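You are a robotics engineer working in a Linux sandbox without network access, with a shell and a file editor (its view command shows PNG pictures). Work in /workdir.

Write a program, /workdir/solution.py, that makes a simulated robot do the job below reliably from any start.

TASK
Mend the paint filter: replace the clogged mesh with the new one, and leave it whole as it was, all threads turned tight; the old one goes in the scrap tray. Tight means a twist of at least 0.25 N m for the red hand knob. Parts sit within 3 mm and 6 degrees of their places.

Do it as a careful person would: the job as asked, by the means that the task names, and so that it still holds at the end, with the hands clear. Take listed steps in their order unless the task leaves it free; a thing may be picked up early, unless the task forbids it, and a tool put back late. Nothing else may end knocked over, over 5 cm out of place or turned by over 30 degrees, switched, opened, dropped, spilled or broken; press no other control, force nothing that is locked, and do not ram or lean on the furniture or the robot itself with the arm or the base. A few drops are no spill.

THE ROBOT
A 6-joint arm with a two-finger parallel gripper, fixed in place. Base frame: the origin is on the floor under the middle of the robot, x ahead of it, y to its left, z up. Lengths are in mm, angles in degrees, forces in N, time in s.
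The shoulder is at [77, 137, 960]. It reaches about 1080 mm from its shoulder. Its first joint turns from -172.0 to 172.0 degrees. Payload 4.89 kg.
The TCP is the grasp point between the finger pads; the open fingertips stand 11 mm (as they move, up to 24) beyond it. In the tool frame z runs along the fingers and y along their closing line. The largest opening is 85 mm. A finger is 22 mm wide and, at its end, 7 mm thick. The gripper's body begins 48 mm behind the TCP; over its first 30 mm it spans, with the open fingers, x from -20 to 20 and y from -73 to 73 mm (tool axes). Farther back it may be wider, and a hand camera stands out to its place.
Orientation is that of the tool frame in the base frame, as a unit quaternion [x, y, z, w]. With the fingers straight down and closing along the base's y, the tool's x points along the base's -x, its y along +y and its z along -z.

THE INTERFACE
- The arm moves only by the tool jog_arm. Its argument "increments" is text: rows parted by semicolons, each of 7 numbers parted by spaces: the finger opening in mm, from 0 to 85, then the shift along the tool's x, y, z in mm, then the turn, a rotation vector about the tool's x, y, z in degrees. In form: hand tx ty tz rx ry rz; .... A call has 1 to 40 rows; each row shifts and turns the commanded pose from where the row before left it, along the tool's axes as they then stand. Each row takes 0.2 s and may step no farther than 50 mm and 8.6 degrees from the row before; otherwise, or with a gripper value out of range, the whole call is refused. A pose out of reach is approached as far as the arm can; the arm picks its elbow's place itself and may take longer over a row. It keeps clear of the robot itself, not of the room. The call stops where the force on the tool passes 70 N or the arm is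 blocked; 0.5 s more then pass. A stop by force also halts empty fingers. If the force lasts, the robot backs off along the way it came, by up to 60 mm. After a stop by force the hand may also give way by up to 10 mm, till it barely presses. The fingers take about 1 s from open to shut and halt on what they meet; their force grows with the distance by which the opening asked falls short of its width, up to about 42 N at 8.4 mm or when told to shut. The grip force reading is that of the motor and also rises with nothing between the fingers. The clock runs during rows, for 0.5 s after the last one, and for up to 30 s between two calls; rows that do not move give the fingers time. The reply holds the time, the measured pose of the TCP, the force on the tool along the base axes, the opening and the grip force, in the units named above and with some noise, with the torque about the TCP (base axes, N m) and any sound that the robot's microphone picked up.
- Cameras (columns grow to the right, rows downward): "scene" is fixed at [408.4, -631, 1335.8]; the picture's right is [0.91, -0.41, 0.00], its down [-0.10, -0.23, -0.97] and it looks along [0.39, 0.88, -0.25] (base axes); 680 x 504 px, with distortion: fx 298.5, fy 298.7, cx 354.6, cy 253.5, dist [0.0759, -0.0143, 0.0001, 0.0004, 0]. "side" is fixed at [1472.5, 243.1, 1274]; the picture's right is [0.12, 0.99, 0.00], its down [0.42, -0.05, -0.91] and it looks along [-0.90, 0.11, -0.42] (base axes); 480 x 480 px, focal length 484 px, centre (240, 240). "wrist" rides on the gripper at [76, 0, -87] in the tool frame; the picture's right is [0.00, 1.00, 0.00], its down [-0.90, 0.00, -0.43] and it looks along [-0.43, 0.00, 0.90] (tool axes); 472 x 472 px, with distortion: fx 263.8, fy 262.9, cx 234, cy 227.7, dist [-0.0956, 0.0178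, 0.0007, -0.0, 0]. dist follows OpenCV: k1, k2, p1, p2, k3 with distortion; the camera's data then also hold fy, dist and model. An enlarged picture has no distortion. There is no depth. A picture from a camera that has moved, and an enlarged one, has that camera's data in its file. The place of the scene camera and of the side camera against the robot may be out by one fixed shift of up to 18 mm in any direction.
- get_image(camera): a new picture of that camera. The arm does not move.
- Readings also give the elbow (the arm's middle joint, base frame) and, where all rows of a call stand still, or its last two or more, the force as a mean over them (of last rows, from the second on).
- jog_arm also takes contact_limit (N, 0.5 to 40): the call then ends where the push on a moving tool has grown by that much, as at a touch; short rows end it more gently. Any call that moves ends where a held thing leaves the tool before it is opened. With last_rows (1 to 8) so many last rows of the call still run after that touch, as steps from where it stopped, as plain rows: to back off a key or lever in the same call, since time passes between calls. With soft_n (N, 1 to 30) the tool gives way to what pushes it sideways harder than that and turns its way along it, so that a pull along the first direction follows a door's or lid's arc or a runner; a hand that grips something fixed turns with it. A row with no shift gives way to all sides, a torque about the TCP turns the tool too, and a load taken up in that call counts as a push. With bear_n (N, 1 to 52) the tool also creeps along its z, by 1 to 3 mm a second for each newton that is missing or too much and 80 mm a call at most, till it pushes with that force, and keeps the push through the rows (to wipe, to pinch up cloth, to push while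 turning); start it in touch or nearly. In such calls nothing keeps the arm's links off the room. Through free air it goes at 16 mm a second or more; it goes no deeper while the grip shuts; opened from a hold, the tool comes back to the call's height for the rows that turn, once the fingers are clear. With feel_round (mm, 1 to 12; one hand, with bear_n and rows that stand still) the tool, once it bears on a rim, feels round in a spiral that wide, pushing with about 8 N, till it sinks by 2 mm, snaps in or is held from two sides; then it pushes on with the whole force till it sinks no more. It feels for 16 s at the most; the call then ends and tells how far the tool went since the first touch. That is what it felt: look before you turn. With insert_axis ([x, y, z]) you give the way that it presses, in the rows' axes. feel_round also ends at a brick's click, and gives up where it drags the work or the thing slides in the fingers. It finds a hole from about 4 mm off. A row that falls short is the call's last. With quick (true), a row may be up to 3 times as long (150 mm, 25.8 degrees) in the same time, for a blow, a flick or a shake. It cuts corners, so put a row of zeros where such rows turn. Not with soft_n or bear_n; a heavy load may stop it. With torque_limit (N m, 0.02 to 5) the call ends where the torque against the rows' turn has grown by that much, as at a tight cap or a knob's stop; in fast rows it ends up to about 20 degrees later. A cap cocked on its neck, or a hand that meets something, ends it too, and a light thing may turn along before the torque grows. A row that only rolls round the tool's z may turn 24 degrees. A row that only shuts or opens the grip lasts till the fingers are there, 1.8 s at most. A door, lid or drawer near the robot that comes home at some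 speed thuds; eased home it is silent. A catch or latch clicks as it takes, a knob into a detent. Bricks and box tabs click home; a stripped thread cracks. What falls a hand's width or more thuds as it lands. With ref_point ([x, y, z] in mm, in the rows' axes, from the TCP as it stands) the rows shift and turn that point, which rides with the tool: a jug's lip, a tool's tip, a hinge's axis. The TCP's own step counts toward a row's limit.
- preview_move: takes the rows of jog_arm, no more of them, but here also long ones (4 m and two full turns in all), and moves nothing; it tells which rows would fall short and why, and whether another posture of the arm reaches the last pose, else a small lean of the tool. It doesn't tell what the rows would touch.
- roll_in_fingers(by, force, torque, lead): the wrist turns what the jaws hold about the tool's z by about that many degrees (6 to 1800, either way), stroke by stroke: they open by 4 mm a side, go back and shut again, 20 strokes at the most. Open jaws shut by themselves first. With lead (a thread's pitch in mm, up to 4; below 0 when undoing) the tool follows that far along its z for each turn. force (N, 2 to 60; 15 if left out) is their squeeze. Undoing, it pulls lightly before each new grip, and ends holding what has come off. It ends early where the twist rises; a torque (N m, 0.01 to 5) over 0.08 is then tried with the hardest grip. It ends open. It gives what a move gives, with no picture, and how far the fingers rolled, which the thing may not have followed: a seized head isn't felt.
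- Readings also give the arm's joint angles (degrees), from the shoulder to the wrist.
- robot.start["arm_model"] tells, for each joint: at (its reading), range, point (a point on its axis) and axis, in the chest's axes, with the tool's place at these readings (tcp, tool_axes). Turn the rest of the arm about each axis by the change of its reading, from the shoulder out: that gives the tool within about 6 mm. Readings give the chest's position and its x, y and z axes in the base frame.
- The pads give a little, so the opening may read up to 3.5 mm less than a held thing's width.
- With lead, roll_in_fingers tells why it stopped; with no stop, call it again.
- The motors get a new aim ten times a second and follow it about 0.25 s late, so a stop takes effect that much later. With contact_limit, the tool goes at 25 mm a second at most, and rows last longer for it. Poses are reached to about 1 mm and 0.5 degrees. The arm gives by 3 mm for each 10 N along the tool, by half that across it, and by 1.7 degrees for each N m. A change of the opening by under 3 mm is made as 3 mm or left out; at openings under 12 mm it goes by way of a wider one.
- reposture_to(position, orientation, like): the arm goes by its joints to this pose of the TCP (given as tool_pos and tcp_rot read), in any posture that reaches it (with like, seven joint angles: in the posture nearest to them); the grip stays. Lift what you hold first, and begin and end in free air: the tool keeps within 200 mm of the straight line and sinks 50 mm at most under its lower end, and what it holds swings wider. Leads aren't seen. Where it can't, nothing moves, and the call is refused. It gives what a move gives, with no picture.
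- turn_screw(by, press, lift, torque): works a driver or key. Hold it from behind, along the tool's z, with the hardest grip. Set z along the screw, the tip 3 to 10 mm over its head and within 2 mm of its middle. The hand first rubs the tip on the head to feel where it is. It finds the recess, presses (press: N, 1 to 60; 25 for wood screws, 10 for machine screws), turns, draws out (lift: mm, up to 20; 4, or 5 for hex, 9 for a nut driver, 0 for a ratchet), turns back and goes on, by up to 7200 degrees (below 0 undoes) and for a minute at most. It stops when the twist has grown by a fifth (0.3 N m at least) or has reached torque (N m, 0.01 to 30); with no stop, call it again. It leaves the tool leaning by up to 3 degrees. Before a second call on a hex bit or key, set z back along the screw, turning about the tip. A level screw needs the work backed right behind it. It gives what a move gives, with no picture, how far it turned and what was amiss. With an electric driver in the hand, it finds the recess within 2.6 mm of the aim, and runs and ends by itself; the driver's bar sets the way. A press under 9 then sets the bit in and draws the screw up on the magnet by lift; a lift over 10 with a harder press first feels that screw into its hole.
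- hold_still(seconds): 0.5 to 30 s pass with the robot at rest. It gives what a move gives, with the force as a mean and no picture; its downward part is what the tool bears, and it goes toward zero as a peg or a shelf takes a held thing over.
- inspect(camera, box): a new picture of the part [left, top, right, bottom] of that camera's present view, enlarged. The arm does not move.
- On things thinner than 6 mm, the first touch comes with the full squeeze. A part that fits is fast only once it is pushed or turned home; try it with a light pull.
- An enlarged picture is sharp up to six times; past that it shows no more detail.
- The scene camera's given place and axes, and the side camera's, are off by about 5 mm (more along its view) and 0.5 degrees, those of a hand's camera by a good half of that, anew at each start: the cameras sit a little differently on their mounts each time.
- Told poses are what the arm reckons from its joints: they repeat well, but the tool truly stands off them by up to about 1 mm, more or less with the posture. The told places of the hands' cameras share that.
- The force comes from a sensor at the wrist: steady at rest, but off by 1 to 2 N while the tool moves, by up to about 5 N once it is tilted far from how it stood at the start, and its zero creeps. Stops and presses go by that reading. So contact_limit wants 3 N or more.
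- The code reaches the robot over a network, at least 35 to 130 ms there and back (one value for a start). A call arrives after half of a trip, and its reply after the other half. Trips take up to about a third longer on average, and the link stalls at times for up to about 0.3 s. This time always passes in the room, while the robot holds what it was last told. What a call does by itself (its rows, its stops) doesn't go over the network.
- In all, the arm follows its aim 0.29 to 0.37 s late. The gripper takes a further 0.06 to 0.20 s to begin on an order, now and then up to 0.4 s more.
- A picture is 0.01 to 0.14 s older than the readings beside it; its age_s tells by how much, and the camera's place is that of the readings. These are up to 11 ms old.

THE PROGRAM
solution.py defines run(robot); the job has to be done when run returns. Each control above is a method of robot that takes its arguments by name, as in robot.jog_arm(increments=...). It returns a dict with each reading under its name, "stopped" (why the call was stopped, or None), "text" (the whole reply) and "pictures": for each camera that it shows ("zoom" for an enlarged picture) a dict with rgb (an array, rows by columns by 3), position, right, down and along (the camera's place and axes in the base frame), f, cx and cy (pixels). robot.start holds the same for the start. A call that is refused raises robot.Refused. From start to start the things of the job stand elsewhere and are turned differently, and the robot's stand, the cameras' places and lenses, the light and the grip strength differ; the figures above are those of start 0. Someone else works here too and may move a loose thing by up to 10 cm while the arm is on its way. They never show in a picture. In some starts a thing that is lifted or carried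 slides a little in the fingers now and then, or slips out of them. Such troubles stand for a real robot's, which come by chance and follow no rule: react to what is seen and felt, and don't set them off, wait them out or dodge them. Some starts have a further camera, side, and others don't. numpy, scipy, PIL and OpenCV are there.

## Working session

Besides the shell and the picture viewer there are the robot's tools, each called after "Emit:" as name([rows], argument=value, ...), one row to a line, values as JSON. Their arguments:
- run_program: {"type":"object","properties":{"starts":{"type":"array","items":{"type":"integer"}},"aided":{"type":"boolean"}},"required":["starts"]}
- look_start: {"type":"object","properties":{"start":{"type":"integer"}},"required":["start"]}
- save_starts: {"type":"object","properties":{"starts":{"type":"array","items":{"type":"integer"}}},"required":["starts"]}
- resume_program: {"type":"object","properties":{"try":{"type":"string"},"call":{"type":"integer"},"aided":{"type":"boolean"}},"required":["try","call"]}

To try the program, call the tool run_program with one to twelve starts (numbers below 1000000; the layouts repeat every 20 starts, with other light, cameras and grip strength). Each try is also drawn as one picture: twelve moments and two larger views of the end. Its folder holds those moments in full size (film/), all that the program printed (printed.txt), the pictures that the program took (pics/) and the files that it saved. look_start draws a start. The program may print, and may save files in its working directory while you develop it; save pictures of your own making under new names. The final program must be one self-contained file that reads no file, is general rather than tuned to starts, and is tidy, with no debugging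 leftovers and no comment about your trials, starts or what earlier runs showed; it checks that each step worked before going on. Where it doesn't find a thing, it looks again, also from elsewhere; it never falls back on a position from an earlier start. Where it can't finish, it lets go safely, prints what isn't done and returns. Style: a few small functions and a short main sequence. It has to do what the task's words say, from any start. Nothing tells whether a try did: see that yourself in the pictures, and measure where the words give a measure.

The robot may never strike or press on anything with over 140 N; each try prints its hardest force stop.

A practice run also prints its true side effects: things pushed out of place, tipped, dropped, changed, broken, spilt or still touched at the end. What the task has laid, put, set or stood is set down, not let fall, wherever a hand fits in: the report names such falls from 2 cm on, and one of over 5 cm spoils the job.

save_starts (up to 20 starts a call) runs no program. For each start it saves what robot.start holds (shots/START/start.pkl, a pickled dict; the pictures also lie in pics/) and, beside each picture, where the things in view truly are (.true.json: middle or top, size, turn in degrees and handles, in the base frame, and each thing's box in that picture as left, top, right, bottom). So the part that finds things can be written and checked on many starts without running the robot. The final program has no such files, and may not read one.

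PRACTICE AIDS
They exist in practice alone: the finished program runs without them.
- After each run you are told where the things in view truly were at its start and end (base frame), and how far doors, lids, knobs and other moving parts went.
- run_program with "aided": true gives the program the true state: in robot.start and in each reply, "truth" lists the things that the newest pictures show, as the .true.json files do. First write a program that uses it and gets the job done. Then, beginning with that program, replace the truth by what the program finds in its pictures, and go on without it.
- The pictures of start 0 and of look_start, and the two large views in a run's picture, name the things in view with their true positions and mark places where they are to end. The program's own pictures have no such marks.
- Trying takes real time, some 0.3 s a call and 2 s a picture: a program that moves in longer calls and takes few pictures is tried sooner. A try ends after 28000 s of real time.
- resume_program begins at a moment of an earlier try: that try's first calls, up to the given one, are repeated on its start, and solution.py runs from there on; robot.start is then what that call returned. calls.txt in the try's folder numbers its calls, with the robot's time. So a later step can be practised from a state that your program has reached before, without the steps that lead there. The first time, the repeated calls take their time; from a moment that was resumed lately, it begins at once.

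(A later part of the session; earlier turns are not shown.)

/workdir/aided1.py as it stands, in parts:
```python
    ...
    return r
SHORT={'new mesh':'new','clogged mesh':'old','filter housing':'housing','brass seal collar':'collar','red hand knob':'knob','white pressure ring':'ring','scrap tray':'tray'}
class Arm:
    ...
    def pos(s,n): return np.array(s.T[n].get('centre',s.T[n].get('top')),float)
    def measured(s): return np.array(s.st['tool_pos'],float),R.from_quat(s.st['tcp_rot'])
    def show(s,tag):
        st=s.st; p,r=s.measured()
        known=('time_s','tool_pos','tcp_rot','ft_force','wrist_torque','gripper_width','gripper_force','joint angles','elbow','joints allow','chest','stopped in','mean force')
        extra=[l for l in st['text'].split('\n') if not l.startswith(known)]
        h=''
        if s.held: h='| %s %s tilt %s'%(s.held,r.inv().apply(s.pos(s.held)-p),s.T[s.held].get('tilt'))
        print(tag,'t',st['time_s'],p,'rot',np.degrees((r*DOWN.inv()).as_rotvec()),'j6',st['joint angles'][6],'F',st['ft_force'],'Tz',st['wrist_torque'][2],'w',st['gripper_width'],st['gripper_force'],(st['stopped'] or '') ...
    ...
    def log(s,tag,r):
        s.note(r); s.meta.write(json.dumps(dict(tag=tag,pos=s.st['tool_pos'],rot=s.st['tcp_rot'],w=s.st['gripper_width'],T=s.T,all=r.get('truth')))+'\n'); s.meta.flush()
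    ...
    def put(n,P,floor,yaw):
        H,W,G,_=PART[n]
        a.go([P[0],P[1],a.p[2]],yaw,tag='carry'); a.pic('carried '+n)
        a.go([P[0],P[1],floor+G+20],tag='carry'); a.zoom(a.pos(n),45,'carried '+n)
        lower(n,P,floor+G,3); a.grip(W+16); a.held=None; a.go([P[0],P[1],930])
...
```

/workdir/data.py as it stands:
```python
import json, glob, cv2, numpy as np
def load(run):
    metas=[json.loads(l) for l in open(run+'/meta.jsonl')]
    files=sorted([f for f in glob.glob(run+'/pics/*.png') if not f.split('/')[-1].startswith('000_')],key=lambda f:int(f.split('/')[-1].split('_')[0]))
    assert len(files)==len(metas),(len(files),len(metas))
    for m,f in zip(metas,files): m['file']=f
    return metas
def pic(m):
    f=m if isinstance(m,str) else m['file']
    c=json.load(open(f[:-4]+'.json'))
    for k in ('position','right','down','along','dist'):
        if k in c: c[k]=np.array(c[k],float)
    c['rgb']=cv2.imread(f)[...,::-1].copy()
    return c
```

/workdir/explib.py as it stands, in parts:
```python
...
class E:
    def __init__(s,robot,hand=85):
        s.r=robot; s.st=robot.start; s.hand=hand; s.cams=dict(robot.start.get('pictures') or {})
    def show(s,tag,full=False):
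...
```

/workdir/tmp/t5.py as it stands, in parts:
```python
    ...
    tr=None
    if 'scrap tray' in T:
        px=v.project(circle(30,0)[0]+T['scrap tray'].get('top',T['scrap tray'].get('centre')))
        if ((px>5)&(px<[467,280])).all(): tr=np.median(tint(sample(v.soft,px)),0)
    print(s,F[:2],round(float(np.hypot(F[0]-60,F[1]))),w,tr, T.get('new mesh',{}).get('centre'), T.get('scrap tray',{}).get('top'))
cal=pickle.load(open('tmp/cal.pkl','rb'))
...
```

View /workdir/tmp/m.png

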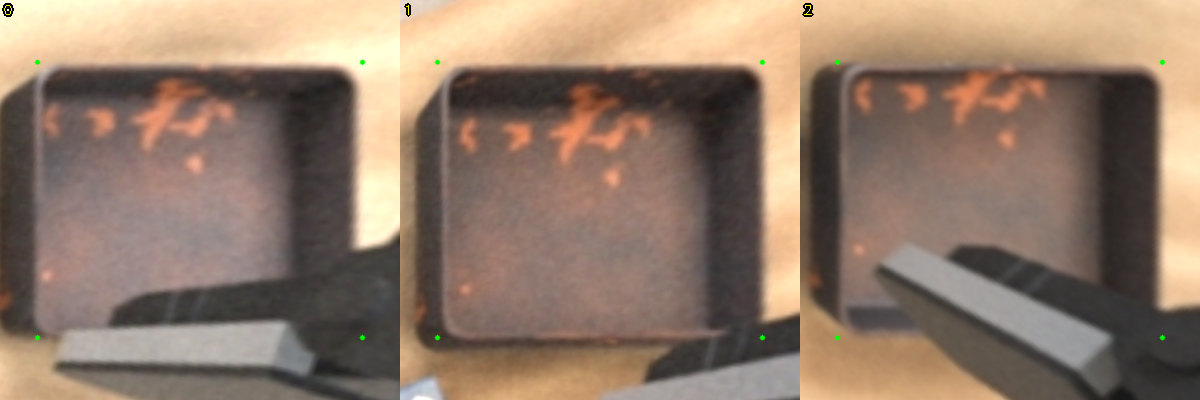

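```bash
cd /workdir && cat > src/core.py <<'EOF'
"""Mend the paint filter: take its stack apart, swap the mesh and build it up again.

Lengths are in mm and angles in degrees. A pose is a 4 x 4 matrix in the base frame. The pose
of a part lies in the middle of its top face, with z up along its bore.
"""
from dataclasses import dataclass, replace
from typing import Callable

import cv2
import numpy as np
from numpy.linalg import inv, norm
from scipy.ndimage import distance_transform_edt
from scipy.optimize import least_squares
from scipy.spatial.transform import Rotation


# ---------------------------------------------------------------- the things of the job

@dataclass(frozen=True, eq=False)
class Part:
    name: str
    radius: float
    height: float
    top_colour: Callable               # tests on a tint: redness, yellowness, lightness
    side_colour: Callable = lambda red, yellow, light: True
    face: tuple = ()                   # radius and depth of each circle seen from above
    bands: tuple = ()                  # depth of each circle round its side
    period: float = 0                  # turn after which it looks the same; 0 if it is round
    width: float = 0                   # between the pads
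    pinch: float = 0                   # depth under its top at which the pads take it
    seat: float = 0                    # height of its top over the table, on the rod


KNOB = Part('red knob', 20.5, 24, lambda red, yellow, light: red > .45,
            face=((4.3, 0),), period=60, width=36, pinch=9, seat=142)
COLLAR = Part('brass collar', 13.5, 12, lambda red, yellow, light: red < .4 and yellow > .05,
              lambda red, yellow, light: yellow > .15,
              face=((13.5, 0), (6, 0)), bands=(12,), width=27, pinch=3, seat=118)
HOUSING = Part('housing', 24, 74, lambda red, yellow, light: red < .4 and yellow > -.1,
               face=((24, 0), (4.5, 0)), bands=(74,), width=48, pinch=19, seat=106)
RING = Part('pressure ring', 14, 16, lambda red, yellow, light: abs(red) < .1 and yellow < .13,
            lambda red, yellow, light: yellow < .2,
            face=((14, 0), (6.5, 0), (4.5, 2)), bands=(16,), width=28, pinch=7, seat=98)
NEW_MESH = Part('new mesh', 15, 50, lambda red, yellow, light: yellow < -.06,
                lambda red, yellow, light: red < .35,
                face=((15, 1), (7.5, 0), (4.5, 3)), bands=(9, 49), width=30, pinch=8, seat=82)
OLD_MESH = replace(NEW_MESH, name='clogged mesh', side_colour=lambda red, yellow, light: red > .35)
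TRAY = Part('scrap tray', 83, 30, lambda red, yellow, light: red > 0 and light < 4.8, period=180)

TRAY_HALF, TRAY_FLOOR = np.array([63.5, 53.5]), 4
ROD_TIP, BASE_HEIGHT, BASE_RADIUS = 135, 35, 85
THREAD_PITCH, THREAD_TRAVEL = 1.25, 7.3
TIGHT = .5                             # N m, with a good margin over what the job asks
FINGERTIP, PINCH_POINT = 24.7, 18      # along the tool's z
FULL_REACH, FULL_ROLL = 800, 170
TRIES = 5
UP = np.array([0., 0., 1.])


class Mishap(Exception):
    """A move went wrong; looking again and trying anew may mend it."""


class Impasse(Exception):
    """The job cannot go on."""


# ---------------------------------------------------------------- geometry

def frame(position=(0, 0, 0), turn=(0, 0, 0)):
    pose = np.eye(4)
    pose[:3, :3] = Rotation.from_rotvec(np.radians(turn)).as_matrix()
    pose[:3, 3] = position
    return pose


def turn_of(pose):
    return np.degrees(Rotation.from_matrix(pose[:3, :3]).as_rotvec())


def yaw_of(pose):
    return np.degrees(np.arctan2(pose[1, 0], pose[0, 0]))


def apply(pose, points):
    return points @ pose[:3, :3].T + pose[:3, 3]


def nudged(pose, shift=(0, 0, 0), turn=(0, 0, 0)):
    """The pose shifted, and turned about its own origin, along the base's axes."""
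    moved = frame(turn=turn) @ pose
    moved[:3, 3] = pose[:3, 3] + shift
    return moved


def apart(a, b):
    """Level distance between two poses."""
    return norm(a[:2, 3] - b[:2, 3])


def unit(angle):
    angle = np.radians(angle)
    return np.stack([np.cos(angle), np.sin(angle), 0 * angle], -1)


def grid(*axes):
    return np.stack(np.meshgrid(*axes, indexing='ij'), -1).astype(float)


def pointing_down(position, yaw):
    """Tool pose with the fingers down and the camera looking towards that yaw."""
    return frame(position, yaw * UP) @ frame(turn=(0, 180, 0))


def hand_points(opening):
    """Points that fill the fingers, their links, the gripper's body and the camera."""
    boxes = [(-11, 11, opening / 2 + 13, -15, FINGERTIP), (-20, 20, opening / 2 + 33, -45, -15),
             (-20, 20, 72, -95, -45), (-38, 38, 38, -190, -95), (-54, 98, 16, -118, -82)]

    def span(low, high):
        return np.linspace(low, high, int((high - low) / 12) + 2)
    return np.concatenate([grid(span(x0, x1), span(-y, y), span(z0, z1)).reshape(-1, 3)
                           for x0, x1, y, z0, z1 in boxes])


# ---------------------------------------------------------------- the parts' edges

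def circle(radius, depth=0, count=64):
    angles = np.arange(count) * 360 / count
    return radius * unit(angles) - depth * UP, unit(angles + 90)


def knob_rim():
    """A round body with six bevelled lobes."""
    body, lobe = (np.linspace(-a, a, 8) for a in (14, 65))
    edges = []
    for yaw in range(0, 360, 60):
        edges.append((17 * unit(yaw + 30 + body), unit(yaw + 120 + body)))
        edges.append((16.5 * unit(yaw) + 4 * unit(yaw + lobe) - UP, unit(yaw + 90 + lobe)))
    return edges


def tray_rim():
    edges = []
    for side in range(4):
        out, along = unit(90 * side), unit(90 * side + 90)
        spread = np.linspace(-1, 1, 24)[:, None] * (TRAY_HALF[1 - side % 2] - 10)
        edges.append((TRAY_HALF[side % 2] * out + spread * along, np.tile(along, (24, 1))))
    return edges


def side_band(part, depth, eye):
    """The arc of a circle round the part's side that faces the eye, all in the part's frame."""
    points, tangents = circle(part.radius, depth)
    facing = ((eye - points) * np.cross(tangents, UP)).sum(1) > .08 * norm(eye)
    return points[facing], tangents[facing]


def outline(part, eye=None):
    """Points and tangents of the top face's edges, and of the side's as far as the eye sees."""
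    edges = [circle(radius, depth, 64 if radius > 10 else 32) for radius, depth in part.face]
    edges += {KNOB: knob_rim, TRAY: tray_rim}.get(part, list)()
    if eye is not None:
        edges += [side_band(part, depth, eye) for depth in part.bands]
    return [np.concatenate(column) for column in zip(*edges)]


# ---------------------------------------------------------------- pictures

class View:
    """A picture of the wrist camera; mount is the camera's offset from its told place."""

    def __init__(self, picture, mount):
        self.rgb = cv2.GaussianBlur(np.asarray(picture['rgb'], np.float32), (0, 0), 1)
        self.told = frame(picture['position'])
        self.told[:3, :3] = np.transpose([picture[axis] for axis in ('right', 'down', 'along')])
        self.pose = self.told @ frame(mount[:3], mount[3:])
        self.eye = self.pose[:3, 3]
        self.focal = np.array([picture['f'], picture.get('fy') or picture['f']])
        self.centre = np.array([picture['cx'], picture['cy']])
        self.dist = np.zeros(2) if picture.get('dist') is None else picture['dist']

    def project(self, points):
        local = (points - self.eye) @ self.pose[:3, :3]
        flat = np.clip(local[..., :2] / np.maximum(local[..., 2:], 1), -2, 2)
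        r2 = (flat ** 2).sum(-1, keepdims=True)
        return flat * (1 + self.dist[0] * r2 + self.dist[1] * r2 ** 2) * self.focal + self.centre

    def ray(self, pixel):
        """The ray through a pixel, of unit depth."""
        flat = (pixel - self.centre) / self.focal
        return self.pose[:3, :3] @ np.r_[flat / (1 + self.dist[0] * flat @ flat), 1]

    def colours(self, points):
        return sample(self.rgb, self.project(points))


def sample(image, pixels):
    values = cv2.remap(image, np.float32(pixels).reshape(-1, pixels.shape[-2], 2), None,
                       cv2.INTER_LINEAR, borderMode=cv2.BORDER_REPLICATE)
    return values.reshape(pixels.shape[:-1] + image.shape[2:])


def tint(rgb):
    """Redness, yellowness and lightness, as logarithms."""
    red, green, blue = np.moveaxis(np.log(rgb + 4), -1, 0)
    return np.stack([red - green, green - blue, (red + green + blue) / 3], -1)


def has_colours(view, part, pose):
    top = circle(min(.75 * part.radius, .4 * part.radius + 7))[0]
    side = side_band(part, .4 * part.height, apply(inv(pose), view.eye))[0]
    return all(test(*tint(np.median(view.colours(apply(pose, points)), 0)))
               for test, points in ((part.top_colour, top), (part.side_colour, side))
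               if len(points))


def bare_wood(view, wood):
    """Mask of the large patches that have the table's tint."""
    alike = (abs(tint(view.rgb) - wood) < (.075, .1, .45)).all(-1)
    alike = cv2.morphologyEx(np.uint8(alike), cv2.MORPH_OPEN, np.ones((5, 5)))
    _, labels, stats, _ = cv2.connectedComponentsWithStats(alike)
    mask = np.float32(alike & (stats[labels, cv2.CC_STAT_AREA] > 1500))
    mask[[0, -1]] = mask[:, [0, -1]] = 0
    return mask


def red_blobs(view):
    """Poses that a knob would have to make the round red patches of a picture, largest first."""
    red = np.uint8(KNOB.top_colour(*np.moveaxis(tint(view.rgb), -1, 0)))
    _, _, stats, centres = cv2.connectedComponentsWithStats(red)
    return [frame(view.eye + view.ray(centre) * view.focal[0] * 19 / np.sqrt(area / np.pi))
            for (_, _, w, h, area), centre in sorted(zip(stats[1:], centres[1:]),
                                                     key=lambda blob: -blob[0][4])
            if area > 120 and area > .4 * max(w, h) ** 2]


def grain(view, plane, count, step):
    """Which way and how clearly the picture's edges run, on a square of cells in a plane."""
    across = np.arange(-count, count + 1) * step
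    image = view.colours(apply(plane, grid(across, across, [0])[:, :, 0]))
    gx, gy = (cv2.Sobel(image, -1, *order, scale=1 / 8) for order in ((0, 1), (1, 0)))
    xx, yy, xy = (gx * gx).sum(2), (gy * gy).sum(2), (gx * gy).sum(2)
    tensor = cv2.GaussianBlur(np.dstack([xx - yy, 2 * xy, xx + yy]), (0, 0), 1.5)
    return tensor[..., :2] / (tensor[..., 2:] + 4)


def likeness(field, part, yaw, step):
    """For each cell, how well the grain runs along the edges of a top face centred there."""
    points, tangents = outline(part)
    level = points[:, 2] >= -1
    points, tangents = (apply(frame(turn=yaw * UP), a[level]) for a in (points, tangents))
    size = int(part.radius / step) + 1
    kernel = np.zeros((2 * size + 1, 2 * size + 1, 2), np.float32)
    tx, ty, _ = tangents.T
    np.add.at(kernel, tuple(np.rint(points[:, :2] / step).astype(int).T + size),
              np.c_[ty * ty - tx * tx, -2 * tx * ty] / len(points))
    return sum(cv2.filter2D(field[..., k], -1, kernel[..., k], borderType=cv2.BORDER_CONSTANT)
               for k in range(2))


def best_places(views, part, plane, reach, step, most=1):
    """Scores and poses of the best matches of the part's top face in a plane."""
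    rim, count = int(part.radius / step) + 1, int(reach / step)
    field = np.mean([grain(view, plane, count + rim, step) for view in views], 0)
    yaws = np.arange(-part.period / 2, part.period / 2, 150 / part.radius) if part.period else [0]
    scores = np.array([likeness(field, part, yaw, step)[rim:-rim, rim:-rim] for yaw in yaws])
    places = []
    for _ in range(most):
        k, i, j = np.unravel_index(scores.argmax(), scores.shape)
        offset = frame(((i - count) * step, (j - count) * step, 0), yaws[k] * UP)
        places.append((scores[k, i, j], plane @ offset))
        scores[:, max(i - rim, 0):i + rim, max(j - rim, 0):j + rim] = -1
    return places


def nearest_edges(view, points, tangents, reach):
    """Where the picture has an edge across each point, within so many pixels."""
    at = view.project(points)
    along = view.project(points + .1 * tangents) - at
    along /= norm(along, axis=1, keepdims=True) + 1e-9
    across = along[:, ::-1] * (1, -1)
    steps = np.arange(-reach - 2, reach + 3)
    lines = at[:, None] + steps[:, None] * across[:, None]
    profile = np.mean([sample(view.rgb, lines + k * along[:, None]) for k in (-2, 0, 2)], 0)
    slope = norm(profile[:, 2:] - profile[:, :-2], axis=2)
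    before, peak, after = slope[:, :-2], slope[:, 1:-1], slope[:, 2:]
    merit = (peak >= before) * (peak > after) * (peak > 3) * np.sqrt(peak)
    best = np.arange(len(at)), (merit * np.exp(-(steps[2:-2] / reach) ** 2)).argmax(1)
    bend = np.minimum(before + after - 2 * peak, -1e-6)
    shift = steps[2:-2][best[1]] + ((before - after) / (2 * bend))[best]
    return at + shift[:, None] * across, across, merit[best] > 0


def refine(view, part, start):
    """Draw the part's outline onto the picture's edges; also tells what share of it meets one."""
    slack = np.array([10, 10, 10, 5, 5, 10])
    change, pose = np.zeros(6), start
    for reach in (14, 9, 5, 4):
        points, tangents = outline(part, apply(inv(pose), view.eye))
        edges, across, found = nearest_edges(view, apply(pose, points),
                                             tangents @ pose[:3, :3].T, reach)

        def gaps(change):
            moved = apply(nudged(start, change[:3], change[3:]), points)
            return np.where(found, ((view.project(moved) - edges) * across).sum(1), 99)
        change = least_squares(lambda c: np.r_[gaps(c), c / slack], change, loss='cauchy',
                               f_scale=reach / 4, x_scale=slack, max_nfev=20).x
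        pose = nudged(start, change[:3], change[3:])
    return pose, np.mean(abs(gaps(change)) < 1.5)


def measure(view, part, guess, depth=10):
    """The part's pose near a guess, or None if the picture does not show it there."""
    sight = guess[:3, 3] - view.eye
    count = int(np.ceil(depth / (.03 * norm(sight))))
    planes = [nudged(guess, .03 * k * sight) for k in range(-count, count + 1)]
    score, rough = max((best_places([view], part, plane, 10, part.radius / 35)[0]
                        for plane in planes), key=lambda place: place[0])
    pose, share = refine(view, part, rough)
    return pose if score > .25 and share > .45 and has_colours(view, part, pose) else None


class Camera:
    def __init__(self, arm):
        self.arm, self.mount = arm, np.zeros(6)
        self.lens = self.wide()
        self.lens_at = arm.pose

    def wide(self):
        return View(self.arm.robot.get_image(camera='wrist')['pictures']['wrist'], self.mount)

    def zoom(self, part, pose):
        """An enlarged picture of the place where the part is expected."""
        middle = apply(self.lens_at @ inv(self.arm.pose) @ pose, -part.height / 2 * UP)
        span = np.hypot(part.radius, part.height / 2) + 14
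        size = np.array(self.lens.rgb.shape[1::-1])
        half = np.clip(self.lens.focal * span / norm(middle - self.lens.eye), 30, size / 2)
        centre = np.clip(self.lens.project(middle), half, size - half)
        box = [int(edge) for edge in np.r_[centre - half, centre + half]]
        return View(self.arm.robot.inspect(camera='wrist', box=box)['pictures']['zoom'], self.mount)

    def examine(self, part, guess, depth=10):
        return measure(self.zoom(part, guess), part, guess, depth)

    def calibrate(self, sightings, height):
        """Find the mount from sightings of one point of known height; gives that point."""
        def misfit(x):
            seen = [apply(view.told @ frame(x[2:5], x[5:]) @ inv(view.pose), point)
                    for view, point in sightings]
            return np.r_[np.ravel(seen - np.r_[x[:2], height]) / .25, x[2:5] / 4, x[5:] / .3]
        solved = least_squares(misfit, np.r_[sightings[0][1][:2], np.zeros(6)]).x
        self.mount = solved[2:]
        return np.r_[solved[:2], height]


# ---------------------------------------------------------------- the arm

class Arm:
    """Moves the tool by poses. The aim is the commanded pose that the rows build on."""

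    def __init__(self, robot):
        self.robot, self.opening = robot, 85
        self.shoulder = np.add(robot.start['chest position'], (60, 0, 0))
        self.read(robot.start)
        self.aim = self.pose

    def read(self, reply):
        self.pose = frame(reply['tool_pos'])
        self.pose[:3, :3] = Rotation.from_quat(reply['tcp_rot']).as_matrix()
        self.lift, self.twist = reply['ft_force'][2], reply['wrist_torque'][2]
        self.width, self.stopped = reply['gripper_width'], reply['stopped']

    def heading(self, point):
        """Yaw of the arm's plane when its wrist is over a point."""
        x, y, _ = point - self.shoulder
        return np.degrees(np.arctan2(y, x) - np.arcsin(133 / max(np.hypot(x, y), 133)))

    def wrist(self, pose):
        """Centres of the three wrist joints, from the tool inwards."""
        last = apply(pose, -242 * UP)
        across = unit(self.heading(last) + 90)
        out = np.cross(pose[:3, 2], across)
        middle = last - 100 * out / norm(out)
        return np.array([last, middle, middle - 133 * across])

    def roll(self, pose):
        """Angle of the last joint."""
        x, y, _ = apply(inv(pose), self.wrist(pose)[1])
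        return np.degrees(np.arctan2(-y, x))

    def within_reach(self, pose):
        return norm(self.wrist(pose)[2] - self.shoulder) < FULL_REACH

    def leaned(self, pose, angle):
        """The pose with the fingers leaning away from the robot."""
        return nudged(pose, turn=angle * unit(self.heading(pose[:3, 3]) - 90))

    def rolled(self, pose, roll):
        return pose @ frame(turn=(roll - self.roll(pose)) * UP)

    def eased(self, pose):
        """The pose leaned and rolled just enough for the arm to reach it."""
        leaning = [self.leaned(pose, angle) for angle in range(0, 46, 3)]
        pose = next(filter(self.within_reach, leaning), leaning[-1])
        return self.rolled(pose, np.clip(self.roll(pose), -FULL_ROLL, FULL_ROLL))

    def path(self, start, end, step=40):
        """Poses on a straight line, rolling the way that the last joint allows."""
        rolls = self.roll(start), self.roll(end)
        swing = np.degrees(np.cross(start[:3, 2], end[:3, 2]))
        sweep = abs(self.heading(end[:3, 3]) - self.heading(start[:3, 3]))
        shift = end[:3, 3] - start[:3, 3]
        count = int(max(norm(shift) / step, (abs(np.diff(rolls)[0]) + 2 * norm(swing) + sweep) / 7))
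        poses = []
        for share in np.arange(1, count + 1) / (count + 1):
            pose = nudged(start, share * shift)
            axis = (1 - share) * start[:3, 2] + share * end[:3, 2]
            pose[:3, 2] = axis / norm(axis)
            side = np.cross(axis, np.cross(swing if norm(swing) > 1 else start[:3, 0], axis))
            pose[:3, 0] = side / norm(side)
            pose[:3, 1] = np.cross(pose[:3, 2], pose[:3, 0])
            poses.append(self.rolled(pose, np.interp(share, (0, 1), rolls)))
        return poses + [end] * 3

    def follow(self, poses, **limits):
        """Jog through poses; tells whether the arm got through without a stop."""
        for first in range(0, len(poses), 40):
            rows = []
            for pose in poses[first:first + 40]:
                step, self.aim = inv(self.aim) @ pose, pose
                rows.append(' '.join(f'{v:.3f}' for v in (self.opening, *step[:3, 3],
                                                          *turn_of(step))))
            self.read(self.robot.jog_arm(increments='; '.join(rows), **limits))
            lag = inv(self.aim) @ self.pose
            lost = self.stopped or 'bear_n' in limits or norm(np.r_[lag[:3, 3], turn_of(lag)]) > 4
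            trust = 1 if lost else .2
            self.aim = self.aim @ frame(trust * lag[:3, 3], trust * turn_of(lag))
            if lost and (self.stopped or first + 40 < len(poses)):
                return False
        return True

    def move(self, goal, step=40, **limits):
        return self.follow(self.path(self.aim, goal, step), **limits)

    def rise(self, height, step=40, **limits):
        return self.move(nudged(self.aim, height * UP), step, **limits)

    def spin(self, angle, step=23, lead=0, **limits):
        """Roll about the tool's z, following a thread of that lead."""
        angles = np.linspace(0, angle, int(abs(angle) / step) + 2)[1:]
        poses = [self.aim @ frame(lead * a / 360 * UP, a * UP) for a in angles]
        return self.follow(poses + poses[-1:] * 2, **limits)

    def set_fingers(self, opening):
        self.opening = opening
        self.follow([self.aim])

    def holds(self):
        return self.width > self.opening + 4

    def mean_twist(self):
        twists = []
        for _ in range(3):
            self.read(self.robot.hold_still(seconds=.5))
            twists.append(self.twist)
        return np.mean(twists)


# ---------------------------------------------------------------- the bench

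class Bench:
    """The free space over the table, and where the parts stand."""
    CELL = 5

    def __init__(self, knob):
        self.table = knob[2, 3] - KNOB.seat
        self.rod = nudged(knob, -KNOB.seat * UP)
        self.poses = {part: self.seat(part) for part in (KNOB, COLLAR, HOUSING, RING, OLD_MESH)}
        across = np.arange(-420, 421, self.CELL)
        self.cells = grid(across, across, np.arange(3, 250, self.CELL)) + self.rod[:3, 3]
        self.solid = self.cells[..., 2] < self.table + 200
        self.wood = None

    def seat(self, part):
        return nudged(self.rod, part.seat * UP)

    def on_rod(self, part):
        return apart(self.poses[part], self.rod) < 6

    def carve(self, views):
        """Space is free wherever a picture sees bare table through it."""
        if self.wood is None:
            around = apply(self.rod, np.array([circle(r)[0] for r in range(90, 160, 10)]))
            self.wood = np.median([tint(view.colours(around)) for view in views], (0, 1, 2))
        for view in views:
            self.solid &= sample(bare_wood(view, self.wood), view.project(self.cells)) < .9
        self.solid[self.near(self.rod, BASE_RADIUS), BASE_HEIGHT // self.CELL:] = False

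    def near(self, pose, radius):
        return norm(self.cells[:, :, 0, :2] - pose[:2, 3], axis=2) < radius

    def footprint(self, part, margin):
        if part is TRAY:
            local = apply(inv(self.poses[part]), self.cells[:, :, 0])
            return (abs(local[..., :2]) < TRAY_HALF + margin).all(2)
        return self.near(self.poses[part], part.radius + margin)

    def note(self, part, pose):
        """From now on the part counts by its own shape, not as an unknown lump."""
        self.poses[part] = pose
        if not self.on_rod(part):
            self.solid[self.footprint(part, 8)] = False

    def heights(self, without, rod=True):
        heights = np.where(self.solid, self.cells[..., 2], self.table).max(2)
        shapes = [(self.footprint(part, 2), pose[2, 3]) for part, pose in self.poses.items()
                  if part is not without and (rod or not self.on_rod(part))]
        shapes += [(self.near(self.rod, 6), self.table + ROD_TIP)] * rod
        for footprint, top in shapes:
            heights[footprint] = np.maximum(heights[footprint], top)
        return heights

    def clearance(self, without, rod=True):
        """A function that tells how far points are from all that stands on the table."""
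        free = self.cells[..., 2] > self.heights(without, rod)[..., None]
        distance = distance_transform_edt(free) * self.CELL

        def lookup(points):
            index = np.rint((points - self.cells[0, 0, 0]) / self.CELL).astype(int)
            return distance[tuple(np.clip(index, 0, np.array(distance.shape) - 1).T)]
        return lookup

    def free_spots(self, part):
        """Roomy places on the table close to the filter, each with its merit."""
        room = distance_transform_edt(self.heights(part) == self.table) * self.CELL
        spots, room = self.cells[::3, ::3, 0].reshape(-1, 3), room[::3, ::3].ravel()
        merit = np.minimum(room, 65) - .1 * norm(spots - self.rod[:3, 3], axis=1)
        return [(np.r_[spots[k, :2], self.table + part.height], merit[k])
                for k in np.argsort(-merit)[:40] if room[k] > part.radius + 10]


# ---------------------------------------------------------------- the work

class Job:
    def __init__(self, robot):
        self.arm = Arm(robot)
        self.camera = Camera(self.arm)
        self.bench = None
        self.held = self.in_hand = None    # the part in the fingers, and its pose in the tool frame

    # -------- finding things

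    def find_knob(self):
        """Scan the table from high up until a red patch proves to be the knob."""
        arm = self.arm
        arm.move(arm.eased(nudged(arm.aim, (arm.shoulder[2] + 220 - arm.aim[2, 3]) * UP)))
        for radius, bearing in grid((520, 660), (30, 0, 60, -30)).reshape(-1, 2):
            spot = arm.shoulder + radius * unit(bearing) + 220 * UP
            arm.move(arm.eased(pointing_down(spot, bearing)))
            for guess in red_blobs(self.camera.wide())[:4]:
                knob = self.camera.examine(KNOB, guess, depth=100)
                if knob is not None and knob[2, 2] > .98:
                    return knob
        raise Impasse('the filter is not in sight')

    def feel_height(self, top):
        """Touch a top face with shut fingers; gives its height."""
        arm = self.arm
        arm.set_fingers(0)
        arm.move(nudged(arm.aim, top + (FINGERTIP + 12) * UP - arm.aim[:3, 3]), 4, contact_limit=4)
        if not arm.stopped and arm.rise(-24, .7, contact_limit=3):
            raise Impasse('the knob is not felt where it is seen')
        height = arm.pose[2, 3] - FINGERTIP
        arm.rise(60)
        arm.set_fingers(85)
        return height

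    def place_filter(self):
        """Look at the knob from several sides and touch it: that places filter and camera."""
        arm, knob, sightings = self.arm, self.find_knob(), []
        heading = arm.heading(knob[:3, 3])
        for turn, height in ((0, 170), (0, 110), (-130, 110), (-130, 55), (130, 55), (0, 55)):
            arm.move(arm.eased(pointing_down(knob[:3, 3] + height * UP, heading + turn)))
            view = self.camera.zoom(KNOB, knob)
            seen = measure(view, KNOB, knob, depth=20)
            if seen is not None:
                knob = seen
                sightings.append((view, seen[:3, 3]))
        if len(sightings) < 5:
            raise Impasse('the knob cannot be made out from nearby')
        height = self.feel_height(np.mean([point for _, point in sightings[-3:]], 0))
        self.bench = Bench(frame(self.camera.calibrate(sightings, height), yaw_of(knob) * UP))

    def survey(self, centre):
        """Picture the table from all round a place, and map its free space."""
        arm, views = self.arm, []
        above = np.r_[centre[:2], self.bench.table + 360]
        for k, turn in enumerate(np.linspace(-157, 157, 8) * (-1 if arm.roll(arm.aim) < 0 else 1)):
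            yaw = arm.heading(above) + turn
            self.fly(arm.eased(pointing_down(above - (150, 30)[k % 2] * unit(yaw), yaw)))
            views.append(self.camera.wide())
        self.bench.carve(views)
        return views

    def look_at(self, part, guess):
        """Examine a place from above; tells whether the part is there."""
        arm = self.arm
        yaw = yaw_of(arm.aim) + 180
        spot = guess[:3, 3] + (30 + 2 * part.radius) * UP + (part.radius - 14) * unit(yaw)
        self.fly(arm.eased(pointing_down(spot, yaw)))
        pose = self.camera.examine(part, guess)
        if pose is not None:
            self.bench.note(part, pose)
        return pose is not None

    def pick_out(self, part, views):
        """Try the likeliest places that a survey shows for a part standing on the table."""
        bench = self.bench
        plane = nudged(bench.rod, part.height * UP)
        others = [pose for other, pose in bench.poses.items()
                  if other not in (part, TRAY) and not bench.on_rod(other)]
        guesses = [guess for score, guess in
                   best_places(views, part, plane, 380, max(1, part.radius / 35), most=12)
                   if score > .1 and all(apart(guess, pose) > 15 for pose in others)
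                   and sum(has_colours(view, part, guess) for view in views) >= 3]
        return any(self.look_at(part, guess) for guess in guesses[:3])

    def search(self, part):
        """Look for a part on the rod, round where it last was, and then farther afield."""
        bench = self.bench
        last = bench.poses.pop(part, bench.rod)
        if apart(last, bench.rod) < 30 and part.seat and self.look_at(part, bench.seat(part)):
            return
        afield = [bench.rod[:3, 3] + 200 * unit(bearing) for bearing in (0, 120, 240)]
        for centre in [last[:3, 3]] + afield:
            if self.pick_out(part, self.survey(centre)):
                return
        raise Impasse(f'the {part.name} is not to be found standing on the table')

    def locate(self, part):
        if not (part in self.bench.poses and self.look_at(part, self.bench.poses[part])):
            self.search(part)

    def prepare(self):
        self.place_filter()
        views = self.survey(self.bench.rod[:3, 3])
        for part in (TRAY, NEW_MESH):
            if not self.pick_out(part, views):
                self.search(part)

    # -------- moving about

    def body(self, tool, shape):
        """Points of a shape that rides on the tool, and the undersides of the wrist joints."""
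        return np.r_[apply(tool, shape), self.arm.wrist(tool) - 55 * UP]

    def check(self, went_through=True):
        if self.held and not self.arm.holds():
            raise Mishap(f'the {self.held.name} slipped out of the fingers')
        if not went_through:
            raise Mishap(f'the arm was stopped: {self.arm.stopped}')

    def fly(self, goal):
        """Go to a place over the goal, as low as there is room all the way."""
        arm, clearance = self.arm, self.bench.clearance(self.held)
        shape = hand_points(max(arm.opening, arm.width))
        if self.held:
            shape = np.r_[shape, apply(self.in_hand, circle(self.held.radius, self.held.height)[0])]
        for level in max(arm.aim[2, 3], goal[2, 3]) + np.arange(0, 300, 10):
            start, end = (arm.eased(nudged(p, (level - p[2, 3]) * UP)) for p in (arm.aim, goal))
            way = arm.path(start, end)
            if all(clearance(self.body(tool, shape)).min() >= 20 for tool in [start] + way):
                break
        self.check(arm.follow(arm.path(arm.aim, start) + way))

    def travel(self, goal):
        self.fly(goal)
        self.check(self.arm.move(goal, 25))

    def roomiest(self, part, options, rod=True):
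        """Of (tool pose, merit) options, the best that the arm reaches, and its clearance."""
        arm, clearance = self.arm, self.bench.clearance(part, rod)
        shape, rated = hand_points(part.width + 18), []
        for tool, merit in options:
            if abs(arm.roll(tool)) < FULL_ROLL and arm.within_reach(nudged(tool, 45 * UP)):
                gaps = clearance(self.body(tool, shape))
                merit += min(gaps.min(), 30) - 200 * np.mean(gaps == 0)
                rated.append((merit - .01 * abs(arm.roll(tool)), gaps.min(), tool))
        if not rated:
            raise Impasse(f'the place for the {part.name} is out of reach')
        _, gap, tool = max(rated, key=lambda option: option[0])
        return tool, gap

    # -------- picking up

    def grasp(self, part, pose, yaw=0, pitch=0):
        """Tool pose that pinches the part, the fingertips staying above its foot."""
        tool = pointing_down(-part.pinch * UP, yaw) @ frame(turn=(0, pitch, 0))
        tool = tool @ frame(-PINCH_POINT * UP)
        lowest = apply(tool, np.array([(-11, 0, FINGERTIP), (11, 0, FINGERTIP)]))[:, 2].min()
        return pose @ nudged(tool, max(0, 2 - part.height - lowest) * UP)

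    def plan_grasp(self, part):
        bench = self.bench
        pitches = (0,) if bench.on_rod(part) else (0, -12, 12, -24, 24, -36, 36)
        return self.roomiest(part, [(self.grasp(part, bench.poses[part], yaw, pitch),
                                     -.4 * abs(pitch)) for pitch in pitches
                                    for yaw in np.arange(0, 360, part.period or 15)],
                             rod=not bench.on_rod(part))

    def sight(self, part):
        """Measure a part where the hand is; tells how it has moved from where it was thought."""
        before = self.bench.poses[part]
        pose = self.camera.examine(part, before)
        if pose is None:
            raise Mishap(f'the {part.name} is not where it was')
        self.bench.note(part, pose)
        return pose @ inv(before)

    def reach_for(self, part):
        """Bring the open fingers round a part, checking on the way that it is still there."""
        arm, bench = self.arm, self.bench
        tool, gap = self.plan_grasp(part)
        if gap < 15 and not bench.on_rod(part):
            self.survey(bench.poses[part][:3, 3])
            tool, gap = self.plan_grasp(part)
        if gap < 5:
            raise Impasse(f'the hand has no room at the {part.name}')
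        arm.set_fingers(part.width + 18)
        self.travel(nudged(tool, (part.pinch + 25) * UP))
        tool = self.sight(part) @ tool
        self.check(arm.move(nudged(tool, (part.pinch + 15) * UP), 5, contact_limit=5))
        self.check(arm.move(tool, 5, contact_limit=5))
        if apart(self.sight(part) @ tool, tool) > 3:
            raise Mishap(f'the {part.name} moved away from the fingers')

    def close_on(self, part):
        self.arm.set_fingers(part.width - 12)
        if abs(self.arm.width - part.width) > 4:
            raise Mishap(f'the fingers did not close on the {part.name}')

    def measure_hold(self):
        """See how the part sits in the fingers, since it may have slid."""
        self.check()
        pose = self.camera.examine(self.held, self.arm.pose @ self.in_hand)
        if pose is None:
            raise Mishap(f'the {self.held.name} cannot be made out in the fingers')
        self.in_hand = inv(self.arm.pose) @ pose

    def pick(self, part):
        arm, bench = self.arm, self.bench
        self.reach_for(part)
        if part is KNOB and bench.on_rod(part):
            self.unscrew()
        else:
            self.close_on(part)
        self.held, self.in_hand = part, inv(arm.pose) @ bench.poses[part]
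        foot = bench.poses[part][2, 3] - part.height - bench.table
        self.check(arm.rise(ROD_TIP + 12 - foot if bench.on_rod(part) else 25, 5, contact_limit=25))
        self.measure_hold()

    # -------- putting down

    def release(self):
        part = self.held
        self.bench.poses[part] = self.arm.pose @ self.in_hand
        self.held = None
        self.arm.set_fingers(part.width + 18)

    def carry_to(self, target, above):
        """Bring the held part over a target; gives the tool pose that would put it there."""
        self.travel(nudged(target, above * UP) @ inv(self.in_hand))
        self.measure_hold()
        return target @ inv(self.in_hand)

    def set_down(self, options):
        """Stand the held part on the best of some (tool pose, merit) options, by touch."""
        arm = self.arm
        tool = self.carry_to(self.roomiest(self.held, options)[0] @ self.in_hand, 25)
        if arm.move(nudged(tool, 5 * UP), 4, contact_limit=4):
            arm.rise(-9, 1, contact_limit=3)
        self.check()
        if not arm.stopped or arm.pose[2, 3] > tool[2, 3] + 8:
            raise Mishap(f'the {self.held.name} found no footing where it should')
        self.release()

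    def park(self, part):
        self.set_down([(frame(spot, yaw * UP) @ inv(self.in_hand), merit)
                       for spot, merit in self.bench.free_spots(part) for yaw in range(0, 360, 30)])

    def scrap(self, part):
        floor = nudged(self.bench.poses[TRAY], (TRAY_FLOOR + part.height - TRAY.height) * UP)
        places = grid((-25, 0, 25), (-15, 0, 15), [0]).reshape(-1, 3)
        self.set_down([(self.arm.leaned(frame(apply(floor, place), yaw * UP), lean)
                        @ inv(self.in_hand), -.1 * norm(place) - 2 * lean)
                       for place in places for yaw in range(0, 360, 30) for lean in (0, 7, 14, 21)])

    def slide_down(self, tool):
        """Lower the held part along the rod, pressing on lightly; tells if it got to its seat."""
        arm = self.arm
        for _ in range(8):
            before = arm.pose[2, 3]
            arm.rise(tool[2, 3] - 3 - arm.aim[2, 3], 3, contact_limit=6)
            self.check()
            if arm.pose[2, 3] < tool[2, 3] + 1.5:
                return True
            if arm.pose[2, 3] > before - .5:
                break
        return False

    def slide_on(self, part):
        """Thread the held part over the rod; if it catches, draw it off and aim a little aside."""
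        arm, bench = self.arm, self.bench
        seat = nudged(bench.seat(part), THREAD_TRAVEL * (part is KNOB) * UP)
        drop = bench.table + ROD_TIP + part.height - seat[2, 3]
        options = [(nudged(seat, turn=yaw * UP) @ inv(self.in_hand), 0)
                   for yaw in np.arange(0, 360, part.period or 15)]
        target = self.roomiest(part, options, rod=False)[0] @ self.in_hand
        for aside in [0 * UP] * 2 + [1.2 * unit(bearing) for bearing in (0, 180, 90, 270)]:
            tool = nudged(self.carry_to(target, drop + 15), aside)
            self.check(arm.move(nudged(tool, (drop + 3) * UP), 4, contact_limit=6))
            self.check(arm.move(nudged(arm.aim, (tool - arm.pose)[:3, 3] * (1, 1, 0))))
            if self.slide_down(tool):
                return self.release()
            self.check(arm.rise(tool[2, 3] + drop + 15 - arm.aim[2, 3], 5, contact_limit=25))
        raise Mishap(f'the {part.name} does not go over the rod')

    def let_go(self):
        """Stand whatever is held on the table, and draw the open hand back."""
        if self.held and self.arm.holds():
            try:
                self.park(self.held)
            except (Mishap, Impasse):
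                self.arm.rise(self.bench.table - self.arm.aim[2, 3], 3, contact_limit=4)
        if self.held:
            self.release()
        self.arm.set_fingers(max(self.arm.opening, min(self.arm.width + 18, 85)))
        self.arm.move(self.arm.eased(nudged(self.arm.aim, 45 * UP)), 10)

    # -------- the knob

    def regrip_knob(self, sense):
        """Swing the open hand back against a sense of turn and take the knob by its flats.

        Gives the turn that the wrist has left in that sense.
        """
        arm, bench = self.arm, self.bench
        arm.set_fingers(KNOB.width + 18)
        self.sight(KNOB)
        seen = bench.poses[KNOB]
        knob = frame(np.r_[bench.rod[:2, 3], seen[2, 3]], yaw_of(seen) * UP)
        tools = [self.grasp(KNOB, knob, yaw) for yaw in range(0, 360, KNOB.period)]
        tool = min((t for t in tools if abs(arm.roll(t)) < FULL_ROLL),
                   key=lambda t: sense * arm.roll(t))
        arm.spin(arm.roll(tool) - arm.roll(arm.aim))
        self.check(arm.move(tool, 5))
        self.unladen = arm.lift
        self.close_on(KNOB)
        return FULL_ROLL - sense * arm.roll(tool)

    def turn_knob(self, angle, step, **limits):
        arm, before = self.arm, self.arm.pose
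        went_through = arm.spin(angle, step, THREAD_PITCH, **limits)
        self.bench.poses[KNOB] = arm.pose @ inv(before) @ self.bench.poses[KNOB]
        return went_through

    def unscrew(self):
        """Undo the knob stroke by stroke, until it follows a light pull."""
        arm, bench = self.arm, self.bench
        for _ in range(16):
            stroke = self.regrip_knob(-1)
            self.turn_knob(-12, 2)
            self.check(self.turn_knob(12 - stroke, 23))
            if bench.poses[KNOB][2, 3] > bench.seat(KNOB)[2, 3] + THREAD_TRAVEL - 1.5:
                arm.rise(4, 2)
                free = arm.lift > self.unladen - 4
                arm.rise(-4, 2)
                if free:
                    return
        raise Impasse('the knob does not come off')

    def run_down(self):
        """Screw the knob down until it begins to clamp the stack."""
        bench = self.bench
        for _ in range(16):
            stroke = self.regrip_knob(1)
            gap = bench.poses[KNOB][2, 3] - bench.seat(KNOB)[2, 3]
            if not self.turn_knob(stroke, 23 if gap > 2.2 else 8, torque_limit=.12, bear_n=3):
                if gap < 2.2:
                    return
        raise Mishap('the knob does not run down its thread')

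    def tighten(self):
        """Turn the knob on in small steps until it holds the twist, and check that it sits home."""
        arm = self.arm
        self.reach_for(KNOB)
        self.run_down()
        for _ in range(60):
            if arm.roll(arm.aim) > FULL_ROLL:
                self.regrip_knob(1)
            self.turn_knob(2 if arm.twist < .25 else 1, 1)
            if arm.twist > TIGHT - .1 and arm.mean_twist() > TIGHT:
                break
        else:
            raise Mishap('the knob does not get tight')
        arm.set_fingers(KNOB.width + 18)
        self.sight(KNOB)
        if abs(self.bench.poses[KNOB][2, 3] - self.bench.seat(KNOB)[2, 3]) > 2:
            raise Impasse('the knob is tight above its seat')

    # -------- the steps

    def is_parked(self, part):
        return not self.bench.on_rod(part)

    def is_scrapped(self, part):
        self.locate(TRAY)
        place = apply(inv(self.bench.poses[TRAY]), self.bench.poses[part][:3, 3])
        return (abs(place[:2]) < TRAY_HALF - 10).all()

    def is_seated(self, part):
        above = self.bench.poses[part][2, 3] - self.bench.seat(part)[2, 3]
        return self.bench.on_rod(part) and abs(above - THREAD_TRAVEL * (part is KNOB)) < 2.5

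    def shift(self, part, put, is_there):
        """Pick a part up and put it somewhere, until a look shows it there."""
        for _ in range(TRIES):
            try:
                self.pick(part)
                put(part)
            except Mishap as mishap:
                print(f'Looking again: {mishap}.')
            self.let_go()
            self.locate(part)
            if is_there(part):
                return
        raise Impasse(f'the {part.name} does not get to its place')


def run(robot):
    job = Job(robot)
    steps = [('find the filter, the tray and the new mesh', job.prepare, ())]
    steps += [(f'take off the {part.name}', job.shift, (part, job.park, job.is_parked))
              for part in (KNOB, COLLAR, HOUSING, RING)]
    steps += [('scrap the clogged mesh', job.shift, (OLD_MESH, job.scrap, job.is_scrapped))]
    steps += [(f'fit the {part.name}', job.shift, (part, job.slide_on, job.is_seated))
              for part in (NEW_MESH, RING, HOUSING, COLLAR, KNOB)]
    steps += [('tighten the knob', job.tighten, ())]
    try:
        while steps:
            _, action, arguments = steps[0]
            action(*arguments)
            print('Done:', steps.pop(0)[0])
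    except (Mishap, Impasse, robot.Refused) as trouble:
        print(f'Stopped, as {trouble}. Not done:', '; '.join(step[0] for step in steps))
    job.let_go()
    job.arm.move(job.arm.eased(nudged(job.arm.aim, 100 * UP)))
EOF
cat > tmp/t6.py <<'EOF'
import sys,time,pickle; sys.path.insert(0,'src'); sys.path.insert(0,'.')
import core
from core import *
import data, montage
np.set_printoptions(precision=2,suppress=True,linewidth=170)
cal=pickle.load(open('tmp/cal.pkl','rb'))
PARTS=dict(knob=KNOB,collar=COLLAR,housing=HOUSING,ring=RING,old=OLD_MESH,new=NEW_MESH)
last={}
_bp=core.best_places; _rf=core.refine
def bp(*a,**k): r=_bp(*a,**k); last['s']=max(last.get('s',-1),r[0][0]); return r
def rf(*a,**k): r=_rf(*a,**k); last['q']=r[1]; last['p']=r[0]; return r
core.best_places=bp; core.refine=rf
rng=np.random.default_rng(0); res={}; t0=time.time(); N=0
for s in (0,2,4,7,8,15):
    m=data.load('runs/011_start%d'%s); mount=cal[s][0]; off=np.r_[cal[s][1]-m[5]['T']['knob']['centre'][:2],0]
    for x in m:
        w=x['tag'].split(); n=w[-1]
        if n not in PARTS or 'zoom' not in x['file']: continue
        v=View(data.pic(x),mount); part=PARTS[n]; T=x['T'][n]
        if T['tilt']>3: continue
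        top=np.array(T['centre'])+[0,0,part.height/2]+off
        if not (abs(v.project(top)-236)<170).all(): continue
        last.clear(); p=measure(v,part,frame(top+rng.uniform(-5,5,3),rng.uniform(-3,3,3)*[1,1,30])); N+=1
        tool=Rotation.from_quat(x['rot']).as_matrix()
        e=tool.T@(last['p'][:3,3]-top)
        if p is None or abs(e).max()>1.8: print('BAD',s,x['tag'],x['file'][-12:],p is None,e,last['s'],last['q'])
        else: res.setdefault((n,w[0] in('near','fitted')),[]).append(np.r_[e,last['s'],last['q']])
        for o,q in PARTS.items():
            if o!=n and w[0] in ('near','fitted'):
                last.clear(); g=frame(top+(q.seat-part.seat if T['foot_top_z'][0]>740 else q.height-part.height)*UP)
                p=measure(v,q,g)
                if p is not None and not(q.seat<part.seat and T['foot_top_z'][0]>740): print('FALSE',s,x['tag'],x['file'][-12:],o,p[:3,3]-g[:3,3],last['s'],last['q'])
for k,r in res.items(): r=np.array(r); print(k,len(r),r[:,:3].mean(0),r[:,:3].std(0),r[:,3:].min(0))
print(time.time()-t0,N)
EOF
python3 tmp/t6.py
```

```text
FALSE 0 near housing 133_zoom.png collar [-0.16  0.58 -0.03] 0.8128395 0.9421487603305785
BAD 0 gripped housing 136_zoom.png True [ 6.    0.47 -8.36] 0.3559609 0.44537815126050423
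BAD 0 lifted housing 139_zoom.png True [  7.67   0.64 -17.  ] 0.3163904 0.40336134453781514
BAD 0 gripped old 174_zoom.png False [ 1.84  0.55 -2.42] 0.6070268 0.55
BAD 0 gripped new 193_zoom.png True [ 7.62  0.81 -8.28] 0.92564595 0.39204545454545453
BAD 0 lifted new 195_zoom.png False [ 5.88 -0.08 -7.29] 0.8775392 0.5674157303370787
BAD 0 over rod new 197_zoom.png False [-6.12  0.7   6.65] 0.93357897 0.6292134831460674
BAD 0 near housing 227_zoom.png True [ 12.25   0.07 -19.77] 0.580853 0.21551724137931033
BAD 0 gripped housing 230_zoom.png True [  9.77  -0.06 -10.09] 0.34175733 0.2542372881355932
FALSE 0 fitted housing 240_zoom.png collar [ 0.27  0.25 -0.42] 0.7815905 0.925
BAD 0 over rod collar 253_zoom.png False [ 1.11  0.5  -2.08] 0.769852 0.860655737704918
BAD 2 carried collar 123_zoom.png False [ 1.92 -0.83 -2.24] 0.93796986 0.9262295081967213
BAD 2 gripped ring 160_zoom.png True [ 14.84   0.01 -19.99] 0.63021433 0.27450980392156865
BAD 2 carried ring 166_zoom.png False [ 0.55 -0.08 -1.97] 0.6701906 0.8376623376623377
BAD 2 lifted old 181_zoom.png True [ 12.69  -0.53 -15.71] 0.7478939 0.21839080459770116
BAD 2 gripped collar 258_zoom.png False [ 1.83 -0.17 -1.93] 0.9449817 0.9256198347107438
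BAD 2 lifted collar 261_zoom.png False [ 1.14  0.36 -1.96] 0.8311722 0.9262295081967213
BAD 2 over rod collar 263_zoom.png False [ 1.86  0.27 -2.2 ] 0.88754344 0.9421487603305785
BAD 4 lifted collar 251_zoom.png False [ 1.51 -0.93 -2.37] 0.86405206 0.9180327868852459
BAD 7 gripped collar 117_zoom.png False [ 6.59 -0.52 -9.18] 0.53909034 0.7355371900826446
BAD 7 near housing 133_zoom.png True [  6.14  -0.34 -12.36] 0.75422144 0.3333333333333333
FALSE 7 near housing 133_zoom.png collar [ 0.07 -0.33  0.06] 0.8314779 0.95
BAD 7 lifted housing 138_zoom.png True [  9.48   0.57 -10.6 ] 0.40009797 0.2542372881355932
BAD 7 gripped old 174_zoom.png True [ 3.34 -0.49 -4.89] 0.60186696 0.3409090909090909
BAD 7 carried old 181_zoom.png False [-1.4   0.5   2.94] 0.8053669 0.7556818181818182
BAD 7 near housing 231_zoom.png True [-5.74 -0.45  6.96] 0.6717557 0.37815126050420167
BAD 7 gripped housing 234_zoom.png True [ 3.22 -0.11 -3.38] 0.3752514 0.226890756302521
BAD 7 lifted housing 237_zoom.png True [ 8.31 -0.31 -9.81] 0.43758664 0.3220338983050847
FALSE 7 fitted housing 250_zoom.png collar [ 0.07  1.59 -0.74] 0.8286606 0.9416666666666667
BAD 7 near collar 255_zoom.png False [ 0.56  0.86 -7.55] 0.6095339 0.9262295081967213
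BAD 8 near collar 114_zoom.png True [ 16.42   0.25 -27.53] 0.81154406 0.2033898305084746
BAD 8 gripped collar 118_zoom.png False [ 1.72  0.39 -2.5 ] 0.5527507 0.7768595041322314
BAD 8 lifted old 177_zoom.png True [ 6.36  0.04 -6.57] 0.7737256 0.4090909090909091
BAD 8 carried old 182_zoom.png True [ 20.57   0.67 -23.78] 0.82431066 0.26136363636363635
BAD 8 gripped new 194_zoom.png False [-2.62 -0.49  2.76] 0.9564215 0.7134831460674157
BAD 8 lifted new 196_zoom.png True [ 22.     0.46 -25.85] 0.9214947 0.28160919540229884
BAD 8 fitted housing 241_zoom.png True [ 14.26  -0.53 -32.48] 0.68858707 0.3504273504273504
BAD 15 gripped collar 117_zoom.png False [ 1.27 -0.16 -1.83] 0.52467793 0.8032786885245902
BAD 15 gripped housing 136_zoom.png False [-1.83  0.43  1.77] 0.39100665 0.5210084033613446
BAD 15 gripped old 174_zoom.png True [ 7.95 -0.85 -9.48] 0.6185346 0.24431818181818182
BAD 15 gripped new 192_zoom.png True [ 5.6   0.67 -5.95] 0.9543414 0.4044943820224719
BAD 15 over rod new 197_zoom.png True [ 10.51  -0.44 -10.9 ] 0.92355096 0.3352272727272727
BAD 15 gripped ring 211_zoom.png False [ 2.03  0.14 -1.39] 0.9360537 0.8823529411764706
BAD 15 over rod housing 234_zoom.png True [ 15.56  -0.35 -15.58] 0.6106995 0.16379310344827586
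BAD 15 fitted housing 240_zoom.png False [-1.19 -0.13  2.28] 0.7578021 0.8793103448275862
('knob', False) 35 [-0.09 -0.03 -0.12] [0.34 0.29 0.38] [0.57 0.78]
('collar', True) 16 [-0.02 -0.2  -0.03] [0.38 0.31 0.27] [0.65 0.9 ]
('collar', False) 25 [ 0.66 -0.08 -0.86] [0.53 0.32 0.59] [0.52 0.76]
('housing', True) 13 [-0.27  0.11  0.59] [0.52 0.23 0.78] [0.58 0.8 ]
('housing', False) 28 [ 0.14 -0.04 -0.48] [0.57 0.3  0.43] [0.28 0.46]
('ring', True) 16 [ 0.25  0.16 -0.5 ] [0.35 0.31 0.2 ] [0.67 0.85]
('ring', False) 33 [ 0.6   0.1  -0.96] [0.6  0.37 0.47] [0.34 0.6 ]
('old', True) 6 [0.04 0.04 0.07] [0.23 0.16 0.49] [0.61 0.75]
('old', False) 10 [ 0.21  0.28 -0.4 ] [0.35 0.38 0.65] [0.59 0.76]
('new', True) 12 [-0.19  0.08  0.05] [0.45 0.36 0.67] [0.69 0.78]
('knob', True) 4 [-0.38  0.3  -0.24] [0.13 0.26 0.04] [0.73 0.91]
('new', False) 11 [ 0.24 -0.09 -0.45] [0.5  0.34 0.41] [0.73 0.71]
81.00225639343262 250
```

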